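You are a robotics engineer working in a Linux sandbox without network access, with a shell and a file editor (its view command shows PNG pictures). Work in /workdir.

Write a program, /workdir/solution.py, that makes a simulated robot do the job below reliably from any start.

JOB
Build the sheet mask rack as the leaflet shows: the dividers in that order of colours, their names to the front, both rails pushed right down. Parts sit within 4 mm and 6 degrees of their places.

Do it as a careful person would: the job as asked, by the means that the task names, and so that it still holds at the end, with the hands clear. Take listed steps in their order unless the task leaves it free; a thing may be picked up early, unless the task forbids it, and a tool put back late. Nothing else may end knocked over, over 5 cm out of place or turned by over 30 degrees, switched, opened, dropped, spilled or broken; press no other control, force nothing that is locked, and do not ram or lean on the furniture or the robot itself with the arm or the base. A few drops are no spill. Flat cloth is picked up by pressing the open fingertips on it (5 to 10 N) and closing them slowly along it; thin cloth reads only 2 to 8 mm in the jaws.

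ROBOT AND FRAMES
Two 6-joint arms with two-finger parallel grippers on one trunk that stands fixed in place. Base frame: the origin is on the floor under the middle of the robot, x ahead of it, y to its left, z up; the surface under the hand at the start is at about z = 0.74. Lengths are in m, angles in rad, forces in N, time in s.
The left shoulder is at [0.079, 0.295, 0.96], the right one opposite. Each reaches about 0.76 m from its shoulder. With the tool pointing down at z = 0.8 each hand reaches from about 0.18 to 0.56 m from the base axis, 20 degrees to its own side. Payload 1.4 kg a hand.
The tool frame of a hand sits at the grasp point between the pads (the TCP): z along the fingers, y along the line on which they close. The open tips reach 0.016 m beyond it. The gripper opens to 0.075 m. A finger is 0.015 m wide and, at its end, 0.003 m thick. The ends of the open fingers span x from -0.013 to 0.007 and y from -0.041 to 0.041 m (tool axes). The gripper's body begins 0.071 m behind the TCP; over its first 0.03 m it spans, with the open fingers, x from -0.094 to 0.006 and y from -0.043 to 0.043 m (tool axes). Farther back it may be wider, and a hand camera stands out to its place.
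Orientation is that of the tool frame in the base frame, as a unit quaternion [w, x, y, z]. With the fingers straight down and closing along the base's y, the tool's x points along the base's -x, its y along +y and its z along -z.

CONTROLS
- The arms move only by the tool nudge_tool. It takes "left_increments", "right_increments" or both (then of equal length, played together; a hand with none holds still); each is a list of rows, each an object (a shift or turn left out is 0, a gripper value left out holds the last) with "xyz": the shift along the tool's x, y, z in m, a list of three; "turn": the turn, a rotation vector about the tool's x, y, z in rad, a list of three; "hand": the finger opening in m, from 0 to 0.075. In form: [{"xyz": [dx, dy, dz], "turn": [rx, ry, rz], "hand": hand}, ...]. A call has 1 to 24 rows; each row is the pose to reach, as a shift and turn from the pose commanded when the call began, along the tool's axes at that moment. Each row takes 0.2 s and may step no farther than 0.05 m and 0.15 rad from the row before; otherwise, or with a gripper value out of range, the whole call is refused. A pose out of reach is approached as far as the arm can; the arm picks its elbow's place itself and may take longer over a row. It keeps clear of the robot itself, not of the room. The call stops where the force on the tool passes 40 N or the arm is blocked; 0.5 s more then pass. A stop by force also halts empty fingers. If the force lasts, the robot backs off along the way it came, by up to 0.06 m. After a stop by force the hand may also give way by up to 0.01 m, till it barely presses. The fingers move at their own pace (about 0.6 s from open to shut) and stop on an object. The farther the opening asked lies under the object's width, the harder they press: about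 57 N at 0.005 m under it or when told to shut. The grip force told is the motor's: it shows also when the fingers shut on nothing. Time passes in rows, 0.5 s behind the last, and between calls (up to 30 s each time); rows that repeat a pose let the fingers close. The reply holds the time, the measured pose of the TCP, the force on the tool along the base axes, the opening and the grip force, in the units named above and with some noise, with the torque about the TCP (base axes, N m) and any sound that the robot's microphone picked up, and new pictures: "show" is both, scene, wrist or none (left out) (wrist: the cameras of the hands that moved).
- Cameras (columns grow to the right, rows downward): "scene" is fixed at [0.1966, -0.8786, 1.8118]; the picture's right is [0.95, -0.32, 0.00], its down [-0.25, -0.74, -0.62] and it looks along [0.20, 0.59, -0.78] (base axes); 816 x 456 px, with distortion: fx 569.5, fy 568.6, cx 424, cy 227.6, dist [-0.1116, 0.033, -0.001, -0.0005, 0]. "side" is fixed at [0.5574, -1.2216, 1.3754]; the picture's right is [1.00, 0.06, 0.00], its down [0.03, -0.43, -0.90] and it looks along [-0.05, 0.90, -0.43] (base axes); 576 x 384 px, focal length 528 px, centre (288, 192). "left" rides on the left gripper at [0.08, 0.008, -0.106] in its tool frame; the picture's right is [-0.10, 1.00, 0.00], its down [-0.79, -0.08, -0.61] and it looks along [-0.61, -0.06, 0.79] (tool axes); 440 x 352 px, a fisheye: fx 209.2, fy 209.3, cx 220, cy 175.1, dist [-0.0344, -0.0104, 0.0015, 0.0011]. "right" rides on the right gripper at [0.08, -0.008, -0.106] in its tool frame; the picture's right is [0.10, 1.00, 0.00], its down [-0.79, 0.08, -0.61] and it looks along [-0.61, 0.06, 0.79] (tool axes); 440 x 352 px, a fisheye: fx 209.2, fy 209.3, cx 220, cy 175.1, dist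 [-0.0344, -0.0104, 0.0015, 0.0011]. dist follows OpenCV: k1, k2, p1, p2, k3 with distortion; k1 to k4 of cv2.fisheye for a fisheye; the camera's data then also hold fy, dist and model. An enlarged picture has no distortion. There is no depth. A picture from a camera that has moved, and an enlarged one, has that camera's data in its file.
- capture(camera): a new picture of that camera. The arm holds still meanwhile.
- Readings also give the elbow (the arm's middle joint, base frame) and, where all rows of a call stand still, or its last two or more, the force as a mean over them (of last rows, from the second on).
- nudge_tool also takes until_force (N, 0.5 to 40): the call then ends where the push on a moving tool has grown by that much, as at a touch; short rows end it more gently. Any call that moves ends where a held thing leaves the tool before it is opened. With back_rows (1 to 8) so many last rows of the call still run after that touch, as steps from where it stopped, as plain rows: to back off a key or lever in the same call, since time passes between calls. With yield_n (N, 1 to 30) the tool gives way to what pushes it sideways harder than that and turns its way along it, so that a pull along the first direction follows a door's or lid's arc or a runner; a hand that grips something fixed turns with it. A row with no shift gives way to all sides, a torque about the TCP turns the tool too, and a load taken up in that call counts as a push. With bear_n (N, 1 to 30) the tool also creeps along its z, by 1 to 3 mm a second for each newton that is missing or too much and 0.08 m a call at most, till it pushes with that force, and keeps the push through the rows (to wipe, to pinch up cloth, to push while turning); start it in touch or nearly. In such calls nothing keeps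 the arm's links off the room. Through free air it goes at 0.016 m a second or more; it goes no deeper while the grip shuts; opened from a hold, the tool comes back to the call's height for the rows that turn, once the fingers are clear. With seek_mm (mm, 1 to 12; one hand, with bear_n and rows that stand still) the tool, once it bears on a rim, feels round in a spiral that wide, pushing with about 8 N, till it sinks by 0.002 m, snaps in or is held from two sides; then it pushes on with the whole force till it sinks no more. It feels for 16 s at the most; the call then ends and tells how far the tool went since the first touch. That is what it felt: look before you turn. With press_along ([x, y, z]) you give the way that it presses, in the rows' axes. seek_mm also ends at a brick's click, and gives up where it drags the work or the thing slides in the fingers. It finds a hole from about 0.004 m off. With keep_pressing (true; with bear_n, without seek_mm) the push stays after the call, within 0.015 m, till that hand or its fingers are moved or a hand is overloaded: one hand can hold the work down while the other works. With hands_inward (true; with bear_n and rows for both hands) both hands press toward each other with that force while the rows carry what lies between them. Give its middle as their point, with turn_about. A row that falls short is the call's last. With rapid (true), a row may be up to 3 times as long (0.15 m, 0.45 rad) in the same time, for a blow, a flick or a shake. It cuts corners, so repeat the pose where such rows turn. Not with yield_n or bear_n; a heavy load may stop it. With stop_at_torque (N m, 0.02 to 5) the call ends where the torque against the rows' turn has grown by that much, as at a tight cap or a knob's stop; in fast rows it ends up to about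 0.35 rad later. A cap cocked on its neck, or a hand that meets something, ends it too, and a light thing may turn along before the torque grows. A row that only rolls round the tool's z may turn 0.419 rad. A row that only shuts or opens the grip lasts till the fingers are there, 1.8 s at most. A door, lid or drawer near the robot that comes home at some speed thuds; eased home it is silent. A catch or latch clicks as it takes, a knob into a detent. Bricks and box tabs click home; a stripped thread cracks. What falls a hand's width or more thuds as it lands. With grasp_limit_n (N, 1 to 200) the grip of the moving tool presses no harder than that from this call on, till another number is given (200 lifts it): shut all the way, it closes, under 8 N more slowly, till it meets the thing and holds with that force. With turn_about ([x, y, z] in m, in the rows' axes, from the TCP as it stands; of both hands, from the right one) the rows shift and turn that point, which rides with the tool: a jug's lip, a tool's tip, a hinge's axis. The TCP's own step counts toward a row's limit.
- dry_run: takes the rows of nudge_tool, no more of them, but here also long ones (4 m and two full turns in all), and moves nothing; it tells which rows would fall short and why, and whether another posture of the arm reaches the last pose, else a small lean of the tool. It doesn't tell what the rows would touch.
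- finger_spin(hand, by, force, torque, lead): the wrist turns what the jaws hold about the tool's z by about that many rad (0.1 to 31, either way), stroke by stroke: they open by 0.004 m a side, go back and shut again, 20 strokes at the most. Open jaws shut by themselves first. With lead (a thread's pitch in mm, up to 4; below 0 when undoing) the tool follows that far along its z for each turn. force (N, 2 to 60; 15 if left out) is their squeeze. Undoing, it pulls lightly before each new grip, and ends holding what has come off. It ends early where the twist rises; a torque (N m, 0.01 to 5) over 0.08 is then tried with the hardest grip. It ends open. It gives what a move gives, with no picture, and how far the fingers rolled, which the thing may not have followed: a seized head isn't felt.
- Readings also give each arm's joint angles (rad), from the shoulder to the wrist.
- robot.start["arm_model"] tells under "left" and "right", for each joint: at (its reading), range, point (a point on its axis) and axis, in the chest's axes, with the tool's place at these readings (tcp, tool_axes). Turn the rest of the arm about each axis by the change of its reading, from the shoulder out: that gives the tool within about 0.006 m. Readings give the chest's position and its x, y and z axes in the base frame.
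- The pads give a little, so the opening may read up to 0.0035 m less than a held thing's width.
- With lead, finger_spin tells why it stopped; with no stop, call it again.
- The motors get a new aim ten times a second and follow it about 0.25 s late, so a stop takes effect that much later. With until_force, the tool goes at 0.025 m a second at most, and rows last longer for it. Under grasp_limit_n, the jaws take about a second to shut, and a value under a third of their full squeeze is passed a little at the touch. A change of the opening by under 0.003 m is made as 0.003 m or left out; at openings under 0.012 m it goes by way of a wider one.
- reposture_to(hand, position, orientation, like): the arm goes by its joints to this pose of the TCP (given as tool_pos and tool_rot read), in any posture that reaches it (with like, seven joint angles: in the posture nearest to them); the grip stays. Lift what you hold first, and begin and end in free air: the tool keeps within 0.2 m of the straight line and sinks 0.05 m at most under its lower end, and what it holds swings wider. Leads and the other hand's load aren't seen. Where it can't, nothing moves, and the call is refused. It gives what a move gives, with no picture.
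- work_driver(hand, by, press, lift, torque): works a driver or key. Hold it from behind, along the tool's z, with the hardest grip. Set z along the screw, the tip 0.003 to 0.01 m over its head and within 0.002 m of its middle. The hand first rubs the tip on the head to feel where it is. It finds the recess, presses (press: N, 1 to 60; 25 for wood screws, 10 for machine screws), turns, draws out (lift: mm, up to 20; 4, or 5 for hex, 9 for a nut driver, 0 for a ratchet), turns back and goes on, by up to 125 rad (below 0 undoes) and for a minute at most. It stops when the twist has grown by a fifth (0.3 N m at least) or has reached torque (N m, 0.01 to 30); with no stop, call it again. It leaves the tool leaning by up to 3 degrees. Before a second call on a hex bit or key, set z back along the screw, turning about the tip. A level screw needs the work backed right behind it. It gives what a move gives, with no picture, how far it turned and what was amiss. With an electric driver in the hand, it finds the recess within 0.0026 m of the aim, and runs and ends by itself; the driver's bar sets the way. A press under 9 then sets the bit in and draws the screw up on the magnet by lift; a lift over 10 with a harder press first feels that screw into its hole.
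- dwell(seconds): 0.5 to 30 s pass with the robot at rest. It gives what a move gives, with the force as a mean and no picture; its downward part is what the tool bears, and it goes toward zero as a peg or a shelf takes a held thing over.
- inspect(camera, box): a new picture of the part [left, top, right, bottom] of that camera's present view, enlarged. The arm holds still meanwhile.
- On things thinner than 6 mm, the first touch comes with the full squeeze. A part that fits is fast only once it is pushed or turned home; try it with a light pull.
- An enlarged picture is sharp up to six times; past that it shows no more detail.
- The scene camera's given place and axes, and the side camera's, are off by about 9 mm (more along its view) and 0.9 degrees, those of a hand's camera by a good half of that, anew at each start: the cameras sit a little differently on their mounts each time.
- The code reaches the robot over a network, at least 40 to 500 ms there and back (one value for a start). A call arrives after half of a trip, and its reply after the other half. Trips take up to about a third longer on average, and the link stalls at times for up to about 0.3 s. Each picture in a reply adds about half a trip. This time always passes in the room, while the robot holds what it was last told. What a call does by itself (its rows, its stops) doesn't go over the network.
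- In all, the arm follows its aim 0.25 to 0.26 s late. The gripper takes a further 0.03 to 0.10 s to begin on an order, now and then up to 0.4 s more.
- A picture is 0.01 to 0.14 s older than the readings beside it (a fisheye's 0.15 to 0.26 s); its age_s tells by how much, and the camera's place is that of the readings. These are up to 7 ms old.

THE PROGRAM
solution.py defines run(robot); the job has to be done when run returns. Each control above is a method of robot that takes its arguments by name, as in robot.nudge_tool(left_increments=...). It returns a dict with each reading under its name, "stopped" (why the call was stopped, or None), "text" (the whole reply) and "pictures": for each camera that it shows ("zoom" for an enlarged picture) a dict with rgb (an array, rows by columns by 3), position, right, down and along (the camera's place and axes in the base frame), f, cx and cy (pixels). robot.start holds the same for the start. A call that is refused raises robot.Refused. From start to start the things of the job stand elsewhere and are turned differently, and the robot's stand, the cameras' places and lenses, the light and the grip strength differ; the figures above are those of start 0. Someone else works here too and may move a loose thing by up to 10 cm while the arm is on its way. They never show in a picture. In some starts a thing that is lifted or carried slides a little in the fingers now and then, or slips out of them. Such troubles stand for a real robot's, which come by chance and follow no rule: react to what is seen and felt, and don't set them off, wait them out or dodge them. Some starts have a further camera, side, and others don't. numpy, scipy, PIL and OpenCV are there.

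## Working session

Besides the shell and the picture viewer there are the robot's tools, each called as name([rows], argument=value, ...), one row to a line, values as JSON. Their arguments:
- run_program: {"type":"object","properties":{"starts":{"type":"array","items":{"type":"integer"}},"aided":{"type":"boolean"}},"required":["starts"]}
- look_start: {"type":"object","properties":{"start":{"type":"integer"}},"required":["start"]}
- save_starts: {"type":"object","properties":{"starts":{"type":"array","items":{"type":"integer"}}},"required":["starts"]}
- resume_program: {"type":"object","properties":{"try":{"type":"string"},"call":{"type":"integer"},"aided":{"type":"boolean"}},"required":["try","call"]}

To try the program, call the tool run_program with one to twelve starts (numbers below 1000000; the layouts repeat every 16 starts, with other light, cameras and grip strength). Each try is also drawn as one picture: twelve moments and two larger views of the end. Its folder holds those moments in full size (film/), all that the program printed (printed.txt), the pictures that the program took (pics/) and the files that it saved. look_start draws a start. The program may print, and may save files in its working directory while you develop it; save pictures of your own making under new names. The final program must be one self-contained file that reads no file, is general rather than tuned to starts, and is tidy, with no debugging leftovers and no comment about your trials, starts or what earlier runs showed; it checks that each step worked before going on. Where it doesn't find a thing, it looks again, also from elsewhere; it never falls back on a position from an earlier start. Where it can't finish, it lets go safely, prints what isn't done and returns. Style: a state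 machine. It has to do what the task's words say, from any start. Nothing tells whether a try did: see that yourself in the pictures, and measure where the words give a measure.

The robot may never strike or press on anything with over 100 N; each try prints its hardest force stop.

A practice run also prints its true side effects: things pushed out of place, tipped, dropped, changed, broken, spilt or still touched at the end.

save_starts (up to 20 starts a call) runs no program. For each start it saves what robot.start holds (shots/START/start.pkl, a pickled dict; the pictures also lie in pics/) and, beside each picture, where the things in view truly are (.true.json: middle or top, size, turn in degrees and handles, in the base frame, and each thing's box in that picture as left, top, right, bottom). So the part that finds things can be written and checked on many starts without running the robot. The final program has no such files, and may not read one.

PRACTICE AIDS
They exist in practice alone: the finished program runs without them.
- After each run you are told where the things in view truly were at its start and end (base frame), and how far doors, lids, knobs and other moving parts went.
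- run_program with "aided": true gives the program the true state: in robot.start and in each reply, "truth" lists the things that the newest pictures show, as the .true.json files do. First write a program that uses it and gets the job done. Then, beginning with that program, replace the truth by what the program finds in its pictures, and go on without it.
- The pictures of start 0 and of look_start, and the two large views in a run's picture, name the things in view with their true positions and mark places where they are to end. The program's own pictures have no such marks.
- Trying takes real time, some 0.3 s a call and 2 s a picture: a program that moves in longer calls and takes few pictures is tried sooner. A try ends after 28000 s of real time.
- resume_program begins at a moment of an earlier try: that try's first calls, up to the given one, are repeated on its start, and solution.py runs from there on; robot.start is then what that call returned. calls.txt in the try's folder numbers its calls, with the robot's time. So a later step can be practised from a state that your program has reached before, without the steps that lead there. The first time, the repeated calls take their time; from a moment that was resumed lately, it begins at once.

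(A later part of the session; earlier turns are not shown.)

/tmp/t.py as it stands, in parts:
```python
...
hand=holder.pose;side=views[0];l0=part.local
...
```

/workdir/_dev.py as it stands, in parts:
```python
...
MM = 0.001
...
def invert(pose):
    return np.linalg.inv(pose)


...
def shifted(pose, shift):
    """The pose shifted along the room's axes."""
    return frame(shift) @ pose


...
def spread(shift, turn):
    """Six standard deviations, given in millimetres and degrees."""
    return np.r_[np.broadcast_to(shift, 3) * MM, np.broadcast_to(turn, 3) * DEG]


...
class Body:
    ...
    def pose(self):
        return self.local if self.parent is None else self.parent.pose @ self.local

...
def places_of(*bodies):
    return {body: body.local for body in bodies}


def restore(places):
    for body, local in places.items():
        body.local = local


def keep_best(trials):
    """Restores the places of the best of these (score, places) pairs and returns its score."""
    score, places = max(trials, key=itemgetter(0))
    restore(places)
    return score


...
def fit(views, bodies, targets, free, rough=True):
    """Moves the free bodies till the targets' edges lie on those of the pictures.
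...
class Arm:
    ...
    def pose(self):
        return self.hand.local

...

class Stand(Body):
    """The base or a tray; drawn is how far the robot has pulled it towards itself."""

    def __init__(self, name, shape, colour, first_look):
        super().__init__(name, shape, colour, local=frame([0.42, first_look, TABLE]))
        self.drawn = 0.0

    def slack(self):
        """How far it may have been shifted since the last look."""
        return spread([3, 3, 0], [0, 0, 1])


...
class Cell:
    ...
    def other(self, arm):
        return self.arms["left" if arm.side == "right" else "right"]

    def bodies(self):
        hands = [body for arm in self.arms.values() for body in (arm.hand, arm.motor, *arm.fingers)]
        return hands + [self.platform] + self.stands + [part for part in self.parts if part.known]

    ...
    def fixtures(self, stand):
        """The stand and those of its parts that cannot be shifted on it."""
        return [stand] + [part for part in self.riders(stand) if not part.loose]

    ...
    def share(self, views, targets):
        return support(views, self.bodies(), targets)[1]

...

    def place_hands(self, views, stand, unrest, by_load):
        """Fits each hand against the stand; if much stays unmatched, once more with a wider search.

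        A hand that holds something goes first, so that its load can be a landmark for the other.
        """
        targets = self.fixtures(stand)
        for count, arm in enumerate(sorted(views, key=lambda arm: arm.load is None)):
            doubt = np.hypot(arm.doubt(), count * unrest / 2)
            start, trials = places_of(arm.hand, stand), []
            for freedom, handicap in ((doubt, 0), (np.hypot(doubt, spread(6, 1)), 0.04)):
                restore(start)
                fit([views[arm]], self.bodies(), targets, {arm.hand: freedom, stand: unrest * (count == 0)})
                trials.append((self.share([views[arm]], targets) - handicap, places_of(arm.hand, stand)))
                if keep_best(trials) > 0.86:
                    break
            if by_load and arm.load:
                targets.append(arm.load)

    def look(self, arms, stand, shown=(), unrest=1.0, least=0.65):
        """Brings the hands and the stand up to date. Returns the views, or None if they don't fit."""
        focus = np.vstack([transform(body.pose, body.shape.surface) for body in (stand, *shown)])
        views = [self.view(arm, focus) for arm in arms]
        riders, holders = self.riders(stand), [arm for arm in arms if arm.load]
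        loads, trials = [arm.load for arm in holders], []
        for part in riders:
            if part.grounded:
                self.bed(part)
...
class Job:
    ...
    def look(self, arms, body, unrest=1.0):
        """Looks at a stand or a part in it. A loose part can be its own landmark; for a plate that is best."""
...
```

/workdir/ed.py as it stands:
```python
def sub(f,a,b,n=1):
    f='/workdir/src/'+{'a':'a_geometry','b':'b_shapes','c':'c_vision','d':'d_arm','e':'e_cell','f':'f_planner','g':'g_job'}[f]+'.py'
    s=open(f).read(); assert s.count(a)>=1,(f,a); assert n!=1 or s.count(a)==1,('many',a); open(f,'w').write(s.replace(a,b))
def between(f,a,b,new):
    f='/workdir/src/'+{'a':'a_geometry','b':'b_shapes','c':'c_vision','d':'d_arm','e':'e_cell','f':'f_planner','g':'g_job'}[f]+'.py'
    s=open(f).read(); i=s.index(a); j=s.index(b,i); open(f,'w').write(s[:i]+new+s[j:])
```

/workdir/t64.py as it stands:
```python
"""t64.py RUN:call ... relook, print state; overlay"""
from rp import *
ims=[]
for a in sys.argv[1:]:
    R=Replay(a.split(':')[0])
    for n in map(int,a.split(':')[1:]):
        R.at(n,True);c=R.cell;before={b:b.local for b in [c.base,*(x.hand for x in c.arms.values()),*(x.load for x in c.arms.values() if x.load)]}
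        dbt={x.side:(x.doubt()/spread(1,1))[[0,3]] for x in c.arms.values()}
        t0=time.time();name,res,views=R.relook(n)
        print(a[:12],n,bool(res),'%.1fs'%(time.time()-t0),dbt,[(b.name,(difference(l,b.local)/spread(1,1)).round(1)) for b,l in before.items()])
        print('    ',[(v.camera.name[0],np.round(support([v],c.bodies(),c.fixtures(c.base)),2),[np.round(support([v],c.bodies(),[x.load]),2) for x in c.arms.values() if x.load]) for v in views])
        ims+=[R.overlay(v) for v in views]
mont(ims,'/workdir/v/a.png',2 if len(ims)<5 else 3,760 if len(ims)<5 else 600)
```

View /workdir/v/a.png

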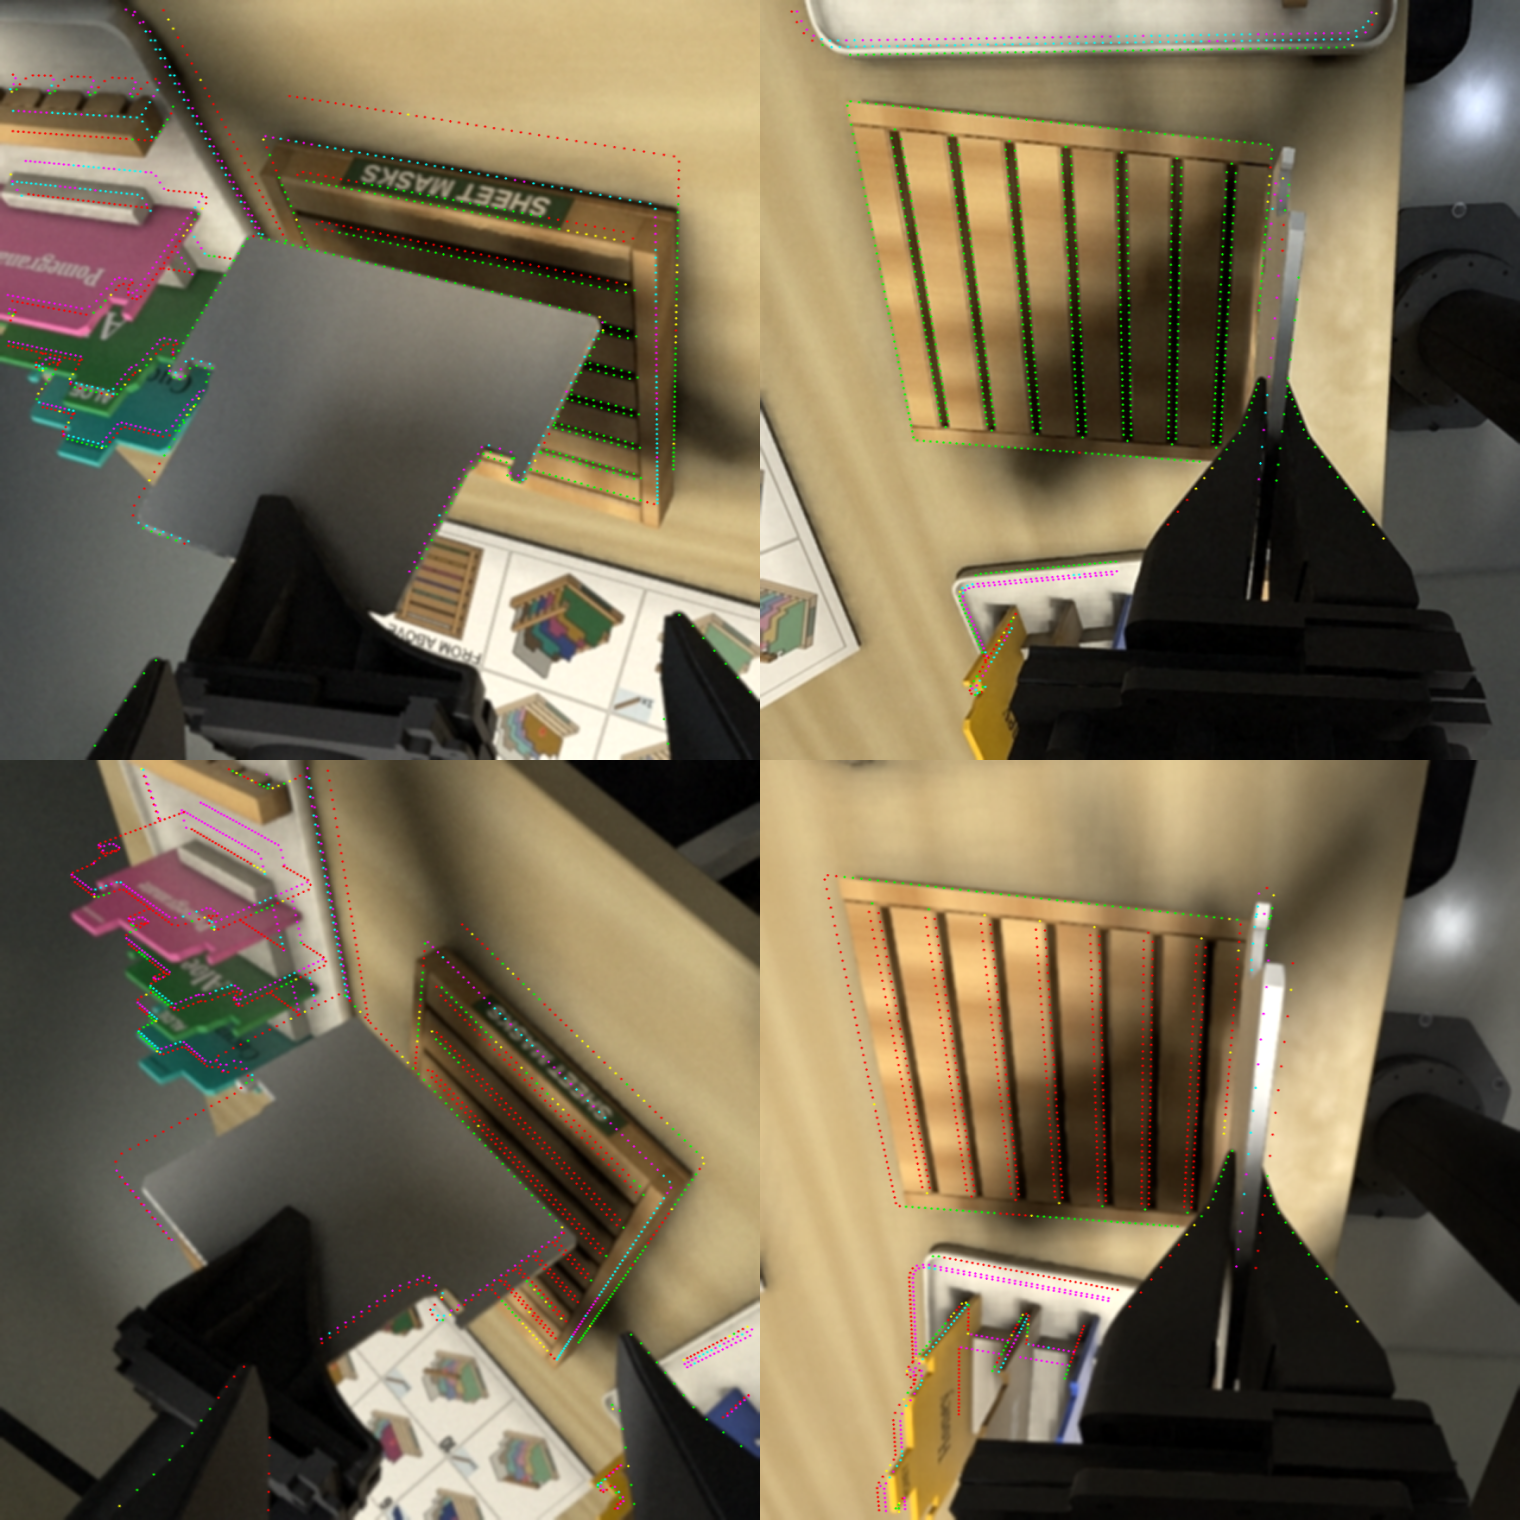

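```bash
cd /workdir && python3 - <<'E'
from ed import *
between('e','    def place_hands','    def look(self','''    def place_hands(self, views, stand, unrest, by_load):
        """Fits each hand against the stand; while much stays unmatched, with a wider search and from other places.

        A hand that holds something goes first, so that its load can be a landmark for the other.
        """
        targets = self.fixtures(stand)
        for count, arm in enumerate(sorted(views, key=lambda arm: arm.load is None)):
            doubt = np.hypot(arm.doubt(), count * unrest / 2)
            start, trials = places_of(arm.hand, stand), []
            searches = [(0, doubt, 0), (0, np.hypot(doubt, spread(6, 1)), 0.04)]
            for x, freedom, handicap in searches + [(x, doubt, 0.04) for x in (-12, 12) if stand is self.base]:
                restore(start)
                arm.hand.local = shifted(arm.pose, x * MM * stand.pose[:3, 0])
                fit([views[arm]], self.bodies(), targets, {arm.hand: freedom, stand: unrest * (count == 0)})
                trials.append((self.share([views[arm]], targets) - handicap, places_of(arm.hand, stand)))
                if DEBUG: print('   ',arm.side,by_load,x,'%.2f'%trials[-1][0],(invert(stand.pose)@arm.pose)[:3,3]/MM)
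                if keep_best(trials) > 0.86:
                    break
            if by_load and arm.load:
                targets.append(arm.load)

''')
sub('e','class Stand(Body):','DEBUG=1\nclass Stand(Body):')
E
python3 t64.py 038_start111:84 038_start103:86
```

```text
    right False 0 0.99 [-109.19    0.11  177.92]
    left False 0 0.57 [-296.63  152.42  262.07]
    left False 0 0.62 [-281.05  162.73  284.24]
    left False -12 0.59 [-297.82  155.28  263.41]
    left False 12 0.62 [-280.75  162.8   281.87]
    right True 0 0.99 [-109.19    0.11  177.92]
    left True 0 0.56 [-299.44  152.35  265.91]
    left True 0 0.63 [-289.71  150.47  299.08]
    left True -12 0.52 [-299.56  152.66  266.08]
    left True 12 0.65 [-287.57  151.08  296.71]
038_start111 84 True 2.5s {'right': array([3.3 , 0.76]), 'left': array([5.12, 0.93])} [('base', array([1.1, 0.2, 0. , 0. , 0. , 0. ])), ('right hand', array([-1. ,  1. ,  4.6,  0.6,  0.1,  0.2])), ('left hand', array([-23. ,   2.6, -12.7,   0.2,   2.2,   0.2])), ('back plate', array([ 1.3, 13.4, -4.4,  0.3,  0.2,  0. ]))]
     [('l', array([259.42,   0.71]), [array([136.49,   0.83])]), ('r', array([473.87,   0.99]), [array([26.18,  0.66])])]
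    right False 0 0.98 [-107.28    2.08  178.44]
    left False 0 0.73 [-225.6   136.23  223.84]
    left False 0 0.69 [-225.43  136.33  223.84]
    left False -12 0.74 [-242.07  132.07  212.79]
    left False 12 0.69 [-225.21  136.68  223.37]
    right True 0 0.98 [-107.28    2.08  178.44]
    left True 0 0.66 [-226.84  122.56  226.71]
    left True 0 0.58 [-229.55  124.92  229.9 ]
    left True -12 0.65 [-244.3   130.79  216.25]
    left True 12 0.62 [-228.08  120.95  227.66]
038_start103 86 True 2.4s {'right': array([3.15, 0.76]), 'left': array([5.21, 0.96])} [('base', array([-0.8, -0.6,  0. ,  0. ,  0. ,  0.1])), ('right hand', array([-1.2, -1. ,  1.3,  1.1,  0.5,  0.2])), ('left hand', array([ 8.8,  3.5,  1.7, -0.3,  0.1,  0.9])), ('back plate', array([ -0.4,   1.6, -11. ,  -0. ,   0.1,   0.3]))]
     [('l', array([201.52,   0.92]), [array([127.4 ,   0.94])]), ('r', array([427.3 ,   0.98]), [array([27.86,  0.91])])]
```

```bash
cd /workdir && grep -n "DEBUG" -r src/ ; wc -l src/*; ls; ls runs | tail -20
```

```text
src/e_cell.py:18:DEBUG=1
src/e_cell.py:352:                if DEBUG: print('   ',arm.side,by_load,x,'%.2f'%trials[-1][0],(invert(stand.pose)@arm.pose)[:3,3]/MM)
    85 src/a_geometry.py
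   312 src/b_shapes.py
   329 src/c_vision.py
   247 src/d_arm.py
   453 src/e_cell.py
   348 src/f_planner.py
   656 src/g_job.py
  2430 total
__pycache__
_dev.py
_lib.py
basemove.py
both.sh
build.sh
chain.py
chk.py
col.py
dev
drops.py
dry.py
dry_extra.py
dryfall.py
drysum.sh
dv.py
ed.py
exp
fin.py
forces.py
ik2.py
ins.py
kin.py
lean.py
meet.py
meet2.py
meetlib.py
mont.py
mounts.pkl
near.py
pics
pj.py
reach.py
reach2.py
redo.py
regress.py
rp.py
runs
shots
slips.py
solution.py
src
src_016
src_bak_ctx10
src_bak_ctx11
src_bak_ctx12
src_bak_ctx13
src_bak_ctx9
start0
summ.sh
t1.py
t10.py
t11.py
t12.py
t13.py
t14.py
t15.py
t2.py
t20.py
t21.py
t22.py
t23.py
t24.py
t25.py
t26.py
t27.py
t28.py
t29.py
t3.py
t30.py
t31.py
t32.py
t33.py
t34.py
t35.py
t36.py
t37.py
t38.py
t39.py
t4.py
t40.py
t41.py
t42.py
t43.py
t44.py
t45.py
t46.py
t47.py
t48.py
t49.py
t5.py
t50.py
t51.py
t52.py
t53.py
t54.py
t55.py
t56.py
t57.py
t58.py
t59.py
t6.py
t60.py
t61.py
t62.py
t63.py
t64.py
t7.pkl
t7.py
t8.py
t9.py
tr.py
ut.py
v
vz.py
032_start97
032_start98
032_start99
033_start99
034_start99
035_start99
036_start99
037_start99
038_start100
038_start101
038_start102
038_start103
038_start104
038_start105
038_start106
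038_start107
038_start108
038_start109
038_start110
038_start111
```

```bash
cd /workdir && cat src/e_cell.py
```

```text
# ---------------------------------------------------------------------------- the table's model

# The leaflet's plates from the back to the front: colour, shoulder height and place of the tab.
PLATES = (("white", 135, None), ("olive", 97, -34.5), ("cucumber", 97, 0), ("blueberry", 97, 34.5),
          ("pomegranate", 85, -34.5), ("honey", 85, 0), ("aloe", 85, 34.5))
NOTCH_FLOOR, EAR_TOP = 62 * MM, 70 * MM
RAIL_TEETH = 11 * MM
MOST_SWAY = 3.6 * DEG
# How a rail may stand or lie: its roll, the height of its top over the table, and its pose under that top.
RAIL_ATTITUDES = [(roll, (ground + 2 * half) * MM, frame(-EZ * half * MM, EY * roll * DEG) @ frame(-EZ * 11.5 * MM))
                  for ground in (3, 19) for roll, half in ((0, 11.5), (90, 6), (180, 11.5))]
RAIL_IN_TRAY = frame([-92 * MM, 0, TrayShape.FLOOR])
LEAFLET_BEHIND_BASE, LEAFLET_LEAN = 160 * MM, 30 * DEG


DEBUG=1
class Stand(Body):
    """The base or a tray; drawn is how far the robot has pulled it towards itself."""

    def __init__(self, name, shape, colour, first_look):
        super().__init__(name, shape, colour, local=frame([0.42, first_look, TABLE]))
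        self.drawn = 0.0

    def slack(self):
        """How far it may have been shifted since the last look."""
        return spread([3, 3, 0], [0, 0, 1])


class Part(Body):
    """A plate or a rail, with its seat on the base."""

    def __init__(self, name, shape, colour, seat):
        super().__init__(name, shape, colour)
        self.seat = seat
        self.is_rail, self.has_name = colour == "wood", colour not in ("wood", "white")
        self.known = self.placed = self.fallen = False
        # Finger openings to come at it and to leave it, how high it may seem to stand when it is home,
        # and where it may wait above its seat: a plate high up if it can, lest it has slid down in the fingers.
        self.wide, self.narrow = 2 * shape.high[0] + np.array([22, 3 if self.is_rail else 5]) * MM
        self.play = (2.5 if self.is_rail else 5) * MM
        self.waiting = np.array([(0, np.sign(seat[1, 3]) * 25, 45)] if self.is_rail else [(-25, 0, 78), (-25, 0, 50)]) * MM

    @property
    def loose(self):
        """Whether nothing keeps it in its place on or near its stand."""
        return self.fallen or self.is_rail and not self.placed

    @property
    def grounded(self):
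        """Whether it is a rail that stands or lies on the table or on a stand, not on the plates."""
        return self.is_rail and isinstance(self.parent, Stand) and self.local[2, 3] < NOTCH_FLOOR - RAIL_TEETH

    @property
    def rest_pose(self):
        """Plates sway freely in their slots, so they count as upright."""
        return upright(self.pose) if isinstance(self.parent, Stand) and not self.loose else self.pose

    def opening_for(self, grip):
        return min(self.wide + np.ptp(self.shape.jaws(grip)[1]) - 2 * self.shape.high[0], WIDE_OPEN)

    def height_above(self, pose):
        """How far its higher end stands above where it would be in that pose."""
        ends = lattice([0], [self.shape.low[1], self.shape.high[1]], [0])
        return transform(self.pose, ends)[:, 2].max() - pose[2, 3]

    def lowered(self, shift, tilt, turn=0.0):
        """A rail's pose on the base: shifted to the back, outward and up, its top tilted outward."""
        outward = np.sign(self.seat[1, 3])
        pivot = frame(self.seat[:3, 3] + EZ * RAIL_TEETH)
        step = frame(np.multiply(shift, [MM, outward * MM, MM]), -EX * outward * tilt * DEG)
        return pivot @ step @ invert(pivot) @ self.seat @ frame(turn=EZ * turn)

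    def reseat(self, lean=None):
        """Keeps a part within the play of its seat or slot; given a lean, as the rack would stand then."""
        if self.loose:
            return
        if self.is_rail:
            home, play = self.seat, spread([1, 4, 0], 0)
        else:
            slots = self.parent.shape.SLOTS
            home = frame([slots[np.abs(slots - self.local[0, 3]).argmin()], 0, self.parent.shape.FLOOR])
            play = spread([0, 1 if self.placed else 15, 0], EY * MOST_SWAY / DEG)
        step = np.clip(difference(home, self.local), -play, play)
        if lean is not None and self.placed:
            step[1 if self.is_rail else 4] = -lean * NOTCH_FLOOR if self.is_rail else lean
        self.local = moved(home, step)

    def slack(self):
        """How freely it may lie where it is."""
        if not isinstance(self.parent, Stand):
            closing = np.abs(self.local[1, :3])
            return spread(2 - 1.3 * closing, 0.6 + 0.9 * closing)
        if self.grounded:
            upward = np.abs(self.pose[2, :3])
            return spread(2 - 1.7 * upward, 0.2 + 0.8 * upward + 2 * EY * self.fallen)
        if self.fallen:
            return spread(2, 1)
        if self.placed:
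            return spread([0.5, 1, 0], [0, 1, 0]) if self.is_rail else spread([0.3, 1, 0.3], [0.3, 1.5, 0.3])
        return spread([2, 2, 0], [0, 0, 1]) if self.is_rail else spread([0.4, 1.5, 0], [0, 2, 0.4])


class Cell:
    """What is where, and the looking that keeps it so."""

    def __init__(self, robot):
        self.robot = robot
        self.arms = {side: Arm(robot, side) for side in ("right", "left")}
        self.platform = Body("platform", PLATFORM)
        self.base = Stand("base", BaseShape(), "wood", -0.13)
        self.trays = {side: Stand(side + " tray", TrayShape(), "grey", y) for side, y in (("right", -0.40), ("left", 0.16))}
        self.stands, self.leaflet_foot = [], np.inf
        self.plates = [Part("back plate" if tab is None else colour + " divider", plate_shape(shoulder, tab), colour,
                            frame([x, 0, BaseShape.FLOOR])) for x, (colour, shoulder, tab) in zip(BaseShape.SLOTS, PLATES)]
        self.rails = {side: Part(side + " rail", rail_shape(), "wood",
                                 frame([0, y * MM, BaseShape.FLOOR + NOTCH_FLOOR - RAIL_TEETH], EZ * np.pi / 2))
                      for side, y in (("left", 66.5), ("right", -66.5))}
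        self.parts = self.plates + list(self.rails.values())
        self.setbacks, self.random = 0, np.random.default_rng(0)

    def whims(self, count):
        """Noise for the planner's merits, so that after a setback it chooses differently."""
        return self.random.normal(0, 0.1 * min(self.setbacks, 4), count)

    def other(self, arm):
        return self.arms["left" if arm.side == "right" else "right"]

    def bodies(self):
        hands = [body for arm in self.arms.values() for body in (arm.hand, arm.motor, *arm.fingers)]
        return hands + [self.platform] + self.stands + [part for part in self.parts if part.known]

    def stand_near(self, place):
        return min(self.stands, key=lambda stand: stand.distance(np.r_[place, TABLE + 30 * MM]))

    def riders(self, stand):
        return [part for part in self.parts if part.known and part.parent is stand]

    def fixtures(self, stand):
        """The stand and those of its parts that cannot be shifted on it."""
        return [stand] + [part for part in self.riders(stand) if not part.loose]

    def free_slots(self, stand, among):
        return [frame([x, 0, stand.shape.FLOOR]) for x in sorted(among)
                if all(part.is_rail or part.fallen or abs(part.local[0, 3] - x) > 14 * MM for part in self.riders(stand))]

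    def sways(self):
        """How far each plate on the base leans to the back at the height of the rails."""
        return np.array([transform(plate.local, EZ * EAR_TOP)[0] - plate.seat[0, 3] for plate in self.plates])

    def view(self, arm, points=None):
        """A new picture from the arm's camera, enlarged round the points if there are any."""
        if points is None:
            return View(self.robot.capture(camera=arm.side)["pictures"][arm.side], arm.camera)
        pixels = np.clip(View(arm.lens, arm.camera).project(points), [85, 35], [355, 270])
        half = np.clip(np.ptp(pixels, axis=0).max() / 2 + 9, 36, 120)
        middle = np.clip((pixels.min(0) + pixels.max(0)) / 2, [80 + half, 30 + half], [360 - half, 300 - half])
        box = np.r_[middle - half, middle + half].round().astype(int).tolist()
        return View(self.robot.inspect(camera=arm.side, box=box)["pictures"]["zoom"], arm.camera)

    def share(self, views, targets):
        return support(views, self.bodies(), targets)[1]

    def calibrate(self, arm):
        """Finds the camera's true place on the hand from the open fingers in its picture."""
        mount = arm.camera.local
        view = self.view(arm, transform(arm.pose, lattice([7], [-55, 55], [-30, 22]) * MM))
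        trials = [(0.7, places_of(arm.camera))]
        for depth in (-5 * MM, 0, 5 * MM):
            arm.camera.local = mount @ frame(EZ * depth)
            for size in (4, 2):
                fit([view], [], arm.fingers, {arm.camera: spread(size, 0)})
            trials.append((support([view], [], arm.fingers)[1], places_of(arm.camera)))
        arm.calibrated = keep_best(trials) > 0.7
        return arm.calibrated

    def best_of(self, stand, poses, arm, view):
        """Fits the stand from each of the poses and keeps the best. Returns that fit's support."""
        hand, trials, targets = arm.pose, [], self.fixtures(stand)
        for pose in poses:
            arm.hand.local, stand.local = hand, pose
            fit([view], self.bodies(), targets, {arm.hand: arm.doubt(), stand: spread([6, 6, 0], [0, 0, 2])})
            seen, share = support([view], self.bodies(), targets)
            trials.append((share * min(seen / 40, 1), places_of(stand, arm.hand)))
        return keep_best(trials)

    def locate(self, arm, stand, least, pinned):
        """Searches the table round the stand's last place for it. Pinned, it places the hand instead.

        A find counts only if nearly all of the stand is in the picture; less is kept as a hint.
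        """
        before, hand, shape = stand.local, arm.pose, stand.shape
        stand.local = frame(before[:3, 3])
        turns = np.arange(-45, 46, 3) * DEG
        view = self.view(arm)
        poses = sweep(view, stand, self.bodies(), shifted(stand.local, EZ * shape.TOP), (0.18, 0.16), turns)
        slots = np.array([frame(EX * k * (shape.SLOTS[0] - shape.SLOTS[1])) for k in (0, -1, 1, 2, 3)])
        self.best_of(stand, [*(poses[0] @ slots), *poses[1:], before], arm, view)
        view = self.view(arm, transform(stand.pose, shape.surface * [1.4, 1.15, 1]))
        self.best_of(stand, stand.local @ slots[:3], arm, view)
        share = self.best_of(stand, [stand.local], arm, view)
        in_view = view.contains(view.project(transform(stand.pose, shape.surface))).mean()
        if pinned:
            drift = stand.local @ invert(before)
        else:
            turn = Rotation.from_matrix(arm.pose[:3, :3] @ hand[:3, :3].T).as_rotvec()
            drift = frame(arm.pose[:3, 3] * [1, 1, 0], turn * EZ) @ frame(-hand[:3, 3] * [1, 1, 0])
        arm.hand.local, stand.local = invert(drift) @ arm.pose, invert(drift) @ stand.local
        if share * np.sqrt(in_view) < least:
            arm.hand.local = hand
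            if share < 0.6:
                stand.local = before
            return False
        if not self.stands:
            self.leaflet_foot = self.base.pose[0, 3] + LEAFLET_BEHIND_BASE
        if stand not in self.stands:
            self.stands.append(stand)
        if stand is not self.base:
            self.balance(view, stand)
        arm.learn()
        return True

    def forget(self, stand):
        """Drops what is known of a tray's plates, so that they cannot keep up a wrong fit."""
        if stand is not self.base and len(self.fixtures(stand)) > 1:
            for part in self.riders(stand):
                part.known = False
            stand.shape = TrayShape()

    def balance(self, view, tray):
        """Sets the camera's gains so that the tray's floor has its usual tint."""
        colours = view.colours(tray, tray.shape.face, self.bodies())
        floor = np.median(colours[colours.mean(1) >= np.median(colours.mean(1))], axis=0)
        view.camera.gains = view.camera.gains * (TRAY_TINT * floor.mean() / floor).astype(np.float32)

    def take_stock(self, arm, stand):
        """Finds out which of the missing plates stand in which of the stand's free slots."""
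        view = self.view(arm, transform(stand.pose, lattice([-110, 115], [-100, 100], [0, 110]) * MM))
        plates, slots = [plate for plate in self.plates if not plate.known], self.free_slots(stand, stand.shape.SLOTS)
        scores, places = np.zeros((len(plates), len(slots))), {}
        for (i, plate), (j, slot) in itertools.product(enumerate(plates), enumerate(slots)):
            plate.parent, plate.local, plate.fallen = stand, slot, False
            if self.colour_share(view, plate) > 0.25:
                fit([view], self.bodies(), [plate], {plate: spread([1, 3, 1], [0, 2, 0.5])})
                scores[i, j] = self.colour_share(view, plate) * self.share([view], [plate])
                places[i, j] = shifted(slot, EY * plate.local[1, 3])
        found = [(i, j) for i, j in zip(*linear_sum_assignment(scores, maximize=True)) if scores[i, j] > 0.25]
        for i, j in found:
            plates[i].local, plates[i].known = places[i, j], True
        fit([view], self.bodies(), self.fixtures(stand),
            {part: part.slack() for part in self.fixtures(stand)[1:]} | {arm.hand: spread(1, 0.3)})
        self.settle([arm], [view], stand)
        for i, j in found:
            plates[i].known = self.share([view], [plates[i]]) > 0.55
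            if plates[i].known and stand is not self.base:
                stand.shape = TrayShape(stand.shape.used | {slots[j][0, 3]})

    def bed(self, rail):
        """Lowers and pitches a rail till the table or the stands bear it on both sides of its middle."""
        pose = rail.pose @ frame(EZ * rail.shape.high[2] / 2)
        along, foot = unit(pose[:3, 1] * [1, 1, 0]), np.r_[pose[:2, 3], TABLE]
        steps, heights, slopes = np.arange(-90, 91) * MM, np.arange(24) * MM, np.linspace(-0.25, 0.25, 101)
        points = foot + steps[:, None, None] * along + heights[:, None] * EZ
        ground = (heights * np.any([stand.distance(points) < 0.1 * MM for stand in self.stands], axis=0)).max(1)
        lifts = (ground - slopes[:, None] * steps).max(1)
        best = np.argmin(lifts + np.abs(slopes) * MM)
        turn = frame(turn=np.cross(pose[:3, 1], unit(along + slopes[best] * EZ)))
        middle = foot + EZ * (lifts[best] + np.abs(pose[2, :3]) @ (rail.shape.high * [1, 0, 0.5]))
        rail.local = invert(rail.parent.pose) @ frame(middle) @ turn @ frame(-pose[:3, 3]) @ rail.pose

    def loose_poses(self, view, part, stand, place):
        """The poses that a picture suggests for a part near a place, each with whether it has fallen there."""
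        others, turns = self.bodies(), np.arange(-90, 270, 3) * DEG
        if not part.is_rail:
            yield from ((pose, True) for pose in rummage(view, part, others, shifted(stand.pose, np.r_[place - stand.pose[:2, 3], 0])))
            return
        for roll, height, attitude in RAIL_ATTITUDES:
            top = shifted(stand.pose, np.r_[place - stand.pose[:2, 3], height])
            part.local = invert(stand.pose) @ top @ attitude
            for pose in sweep(view, part, others, top, (0.13, 0.13), turns if roll == 90 else turns[:60]):
                yield pose, roll > 0

    def find_loose(self, arm, part, stand, place):
        """Searches round a place for a standing rail or a fallen part; each likely find gets a close look.

        The find with the most matched edges wins, less for each that is unmatched and for lying far off.
        """
        untouched, part.known, part.parent = part.parent is None, False, stand
        others, best = self.bodies(), (0, part.local, part.fallen, False)
        for pose, part.fallen in self.loose_poses(self.view(arm), part, stand, place):
            part.local = invert(stand.pose) @ pose
            if min(other.distance(transform(part.pose, part.shape.face)).min() for other in others) < -8 * MM:
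                continue
            view = self.view(arm, transform(part.pose, part.shape.surface * 1.3))
            if part.has_name and not self.turn_name_right(view, part):
                continue
            for size in (4, 3, 2, 1):
                if part.grounded:
                    self.bed(part)
                fit([view], others, [part], {part: size * part.slack()})
            seen, share = support([view], others, [part])
            evidence = seen * (4 * share - 3) - 27 - (np.linalg.norm(part.pose[:2, 3] - place) / (30 * MM)) ** 2
            best = max(best, (evidence, part.local, part.fallen, True), key=itemgetter(0))
            if untouched and evidence > 10:
                break
        _, part.local, part.fallen, part.known = best

    def turn_name_right(self, view, plate):
        """Turns a divider over in the model unless the face in sight is printed just if it is the front.

        Returns whether enough of that face is in sight to tell.
        """
        side = np.sign(transform(invert(plate.pose), view.camera.pose[:3, 3])[0])
        strips = [view.colours(plate, lattice([2 * side], heights, range(-28, 29, 2))[:, [0, 2, 1]] * MM, self.bodies())
                  for heights in (range(44, 55, 2), range(14, 31, 3))]
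        if min(map(len, strips)) < 80:
            return False
        name, plain = (np.percentile(np.abs(np.diff(strip, axis=0)).sum(1), 75) for strip in strips)
        if (name > 3 * plain) != (side < 0):
            plate.local = plate.local @ frame(turn=EZ * np.pi)
        return True

    def colour_share(self, view, plate):
        """How much of a plate's upper front, where it is in sight, has its colour."""
        face = plate.shape.face
        colours = view.colours(plate, face[face[:, 2] > EAR_TOP - 2 * MM] + EX * plate.shape.low[0], self.bodies())
        return likeness(colours, plate.colour).sum() / (len(colours) + 1)

    def settle(self, arms, views, stand):
        """The fine fit of hands, stand, its parts and what the hands hold, all at once."""
        parts = self.riders(stand) + [arm.load for arm in arms if arm.load]
        free = {arm.hand: spread(2, 0.5) for arm in arms}
        free.update({part: part.slack() for part in parts})
        fit(views, self.bodies(), [stand] + parts, free, rough=False)

    def place_hands(self, views, stand, unrest, by_load):
        """Fits each hand against the stand; while much stays unmatched, with a wider search and from other places.

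        A hand that holds something goes first, so that its load can be a landmark for the other.
        """
        targets = self.fixtures(stand)
        for count, arm in enumerate(sorted(views, key=lambda arm: arm.load is None)):
            doubt = np.hypot(arm.doubt(), count * unrest / 2)
            start, trials = places_of(arm.hand, stand), []
            searches = [(0, doubt, 0), (0, np.hypot(doubt, spread(6, 1)), 0.04)]
            for x, freedom, handicap in searches + [(x, doubt, 0.04) for x in (-12, 12) if stand is self.base]:
                restore(start)
                arm.hand.local = shifted(arm.pose, x * MM * stand.pose[:3, 0])
                fit([views[arm]], self.bodies(), targets, {arm.hand: freedom, stand: unrest * (count == 0)})
                trials.append((self.share([views[arm]], targets) - handicap, places_of(arm.hand, stand)))
                if DEBUG: print('   ',arm.side,by_load,x,'%.2f'%trials[-1][0],(invert(stand.pose)@arm.pose)[:3,3]/MM)
                if keep_best(trials) > 0.86:
                    break
            if by_load and arm.load:
                targets.append(arm.load)

    def look(self, arms, stand, shown=(), unrest=1.0, least=0.65):
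        """Brings the hands and the stand up to date. Returns the views, or None if they don't fit."""
        focus = np.vstack([transform(body.pose, body.shape.surface) for body in (stand, *shown)])
        views = [self.view(arm, focus) for arm in arms]
        riders, holders = self.riders(stand), [arm for arm in arms if arm.load]
        loads, trials = [arm.load for arm in holders], []
        for part in riders:
            if part.grounded:
                self.bed(part)
        before = places_of(stand, *riders, *loads, *(arm.hand for arm in arms))
        guesses = [(lean, False) for lean in self.likely_leans(stand)]
        if len(views) > 1 and any(not load.is_rail for load in loads):
            guesses.append((None, True))
        for lean, by_load in guesses:
            restore(before)
            for part in riders:
                part.reseat(lean)
            self.place_hands(dict(zip(arms, views)), stand, unrest * stand.slack(), by_load)
            for load in loads:
                fit(views, self.bodies(), [load], {load: load.slack() * [1, 3, 3, 2, 1, 1]})
            trials.append((self.share(views, self.fixtures(stand) + loads), places_of(*before)))
        keep_best(trials)
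        for part in riders:
            fit(views, self.bodies(), [part], {part: part.slack() if part.is_rail or part.fallen else spread(0, [0, 2.5, 0])})
        self.settle(arms, views, stand)
        if len(views) > 1 and any(self.follow_slide(arm, views, spread(0, 0)) for arm in holders):
            self.settle(arms, views, stand)
        if not all(self.borne_out(view, stand, least) for view in views):
            restore(before)
            return None
        for part in riders:
            if part.fallen or part.grounded:
                seen, share = support(views, self.bodies(), [part])
                part.known = seen < 20 or share > 0.55
        for arm in arms:
            arm.learn()
        return views

    def likely_leans(self, stand):
        """None for the plates as they were; a full rack may also have swayed as a whole."""
        if stand is not self.base or not all(plate.placed for plate in self.plates):
            return [None]
        was = np.median(self.sways()) / EAR_TOP
        return [None] + [lean for lean in (-MOST_SWAY, 0, MOST_SWAY) if abs(lean - was) > MOST_SWAY / 3]

    def follow_slide(self, holder, views, doubt):
        """Searches the plane of the pads for a held part that is not seen in its place.

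        Only a plainly better match between the pads counts. Returns whether there was one.
        """
        part, hand = holder.load, holder.pose
        share = self.share(views, [part])
        if share > 0.72 or by_edges(invert(part.local)):
            return False
        trials = [(max(share + 0.12, 0.75), places_of(holder.hand, part))]
        side = next(view for view in views if view.camera is not holder.camera)
        facing = np.sign(transform(invert(hand), side.camera.pose[:3, 3])[1])
        face = hand @ frame(EY * facing * part.shape.high[0], EX * np.pi / 2)
        for pose in sweep(side, part, self.bodies(), face, (0.065, 0.065), np.arange(-60, 61, 3) * DEG):
            holder.hand.local, part.local = hand, invert(hand) @ pose
            fit(views, self.bodies(), [part], {holder.hand: doubt, part: part.slack()})
            if part.shape.face_distance(transform(invert(part.local), lattice([0], [0], [0, 15]) * MM)).min() < 6 * MM:
                trials.append((self.share(views, [part]), places_of(holder.hand, part)))
        return keep_best(trials) > trials[0][0]

    def look_at_load(self, holder):
        """Finds what one hand holds with the other hand's camera."""
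        part, watcher = holder.load, self.other(holder)
        view = self.view(watcher, transform(part.pose, part.shape.surface * 1.3))
        before, doubt = places_of(holder.hand, part), np.hypot(holder.doubt(), watcher.doubt())
        fit([view], self.bodies(), [part], {holder.hand: doubt, part: part.slack()})
        share, fitted = self.share([view], [part]), places_of(*before)
        restore(before)
        if share < 0.72 and self.follow_slide(holder, [view], doubt):
            return True
        return keep_best([(0.6, before), (share, fitted)]) > 0.6

    def borne_out(self, view, stand, least):
        """Whether the picture shows the stand where the model has it, and not a groove's step away."""
        targets = self.fixtures(stand)
        seen, share = support([view], self.bodies(), targets)
        for x in (-28, 28) if stand is self.base else ():
            with stand.imagined_at(stand.local @ frame(EX * x * MM)):
                other_seen, other_share = support([view], self.bodies(), targets)
            if other_seen > 0.7 * seen and other_share > share + 0.03:
                return False
        return seen > 25 and share > least

    def gap_under(self, views, part, berth):
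        """How far a part stands above a berth at its higher end; infinite if it is not seen there."""
        part.parent, part.local, part.fallen = self.base, berth, False
        if part.is_rail:
            part.local = shifted(berth, EX * np.median(self.sways()))
        fit(views, self.bodies(), [part], {part: spread([0.4, 0.6, 4], [2, 3, 0.3])})
        part.known = self.share(views, [part]) > 0.6
        return part.height_above(self.base.pose @ berth) if part.known else np.inf
```

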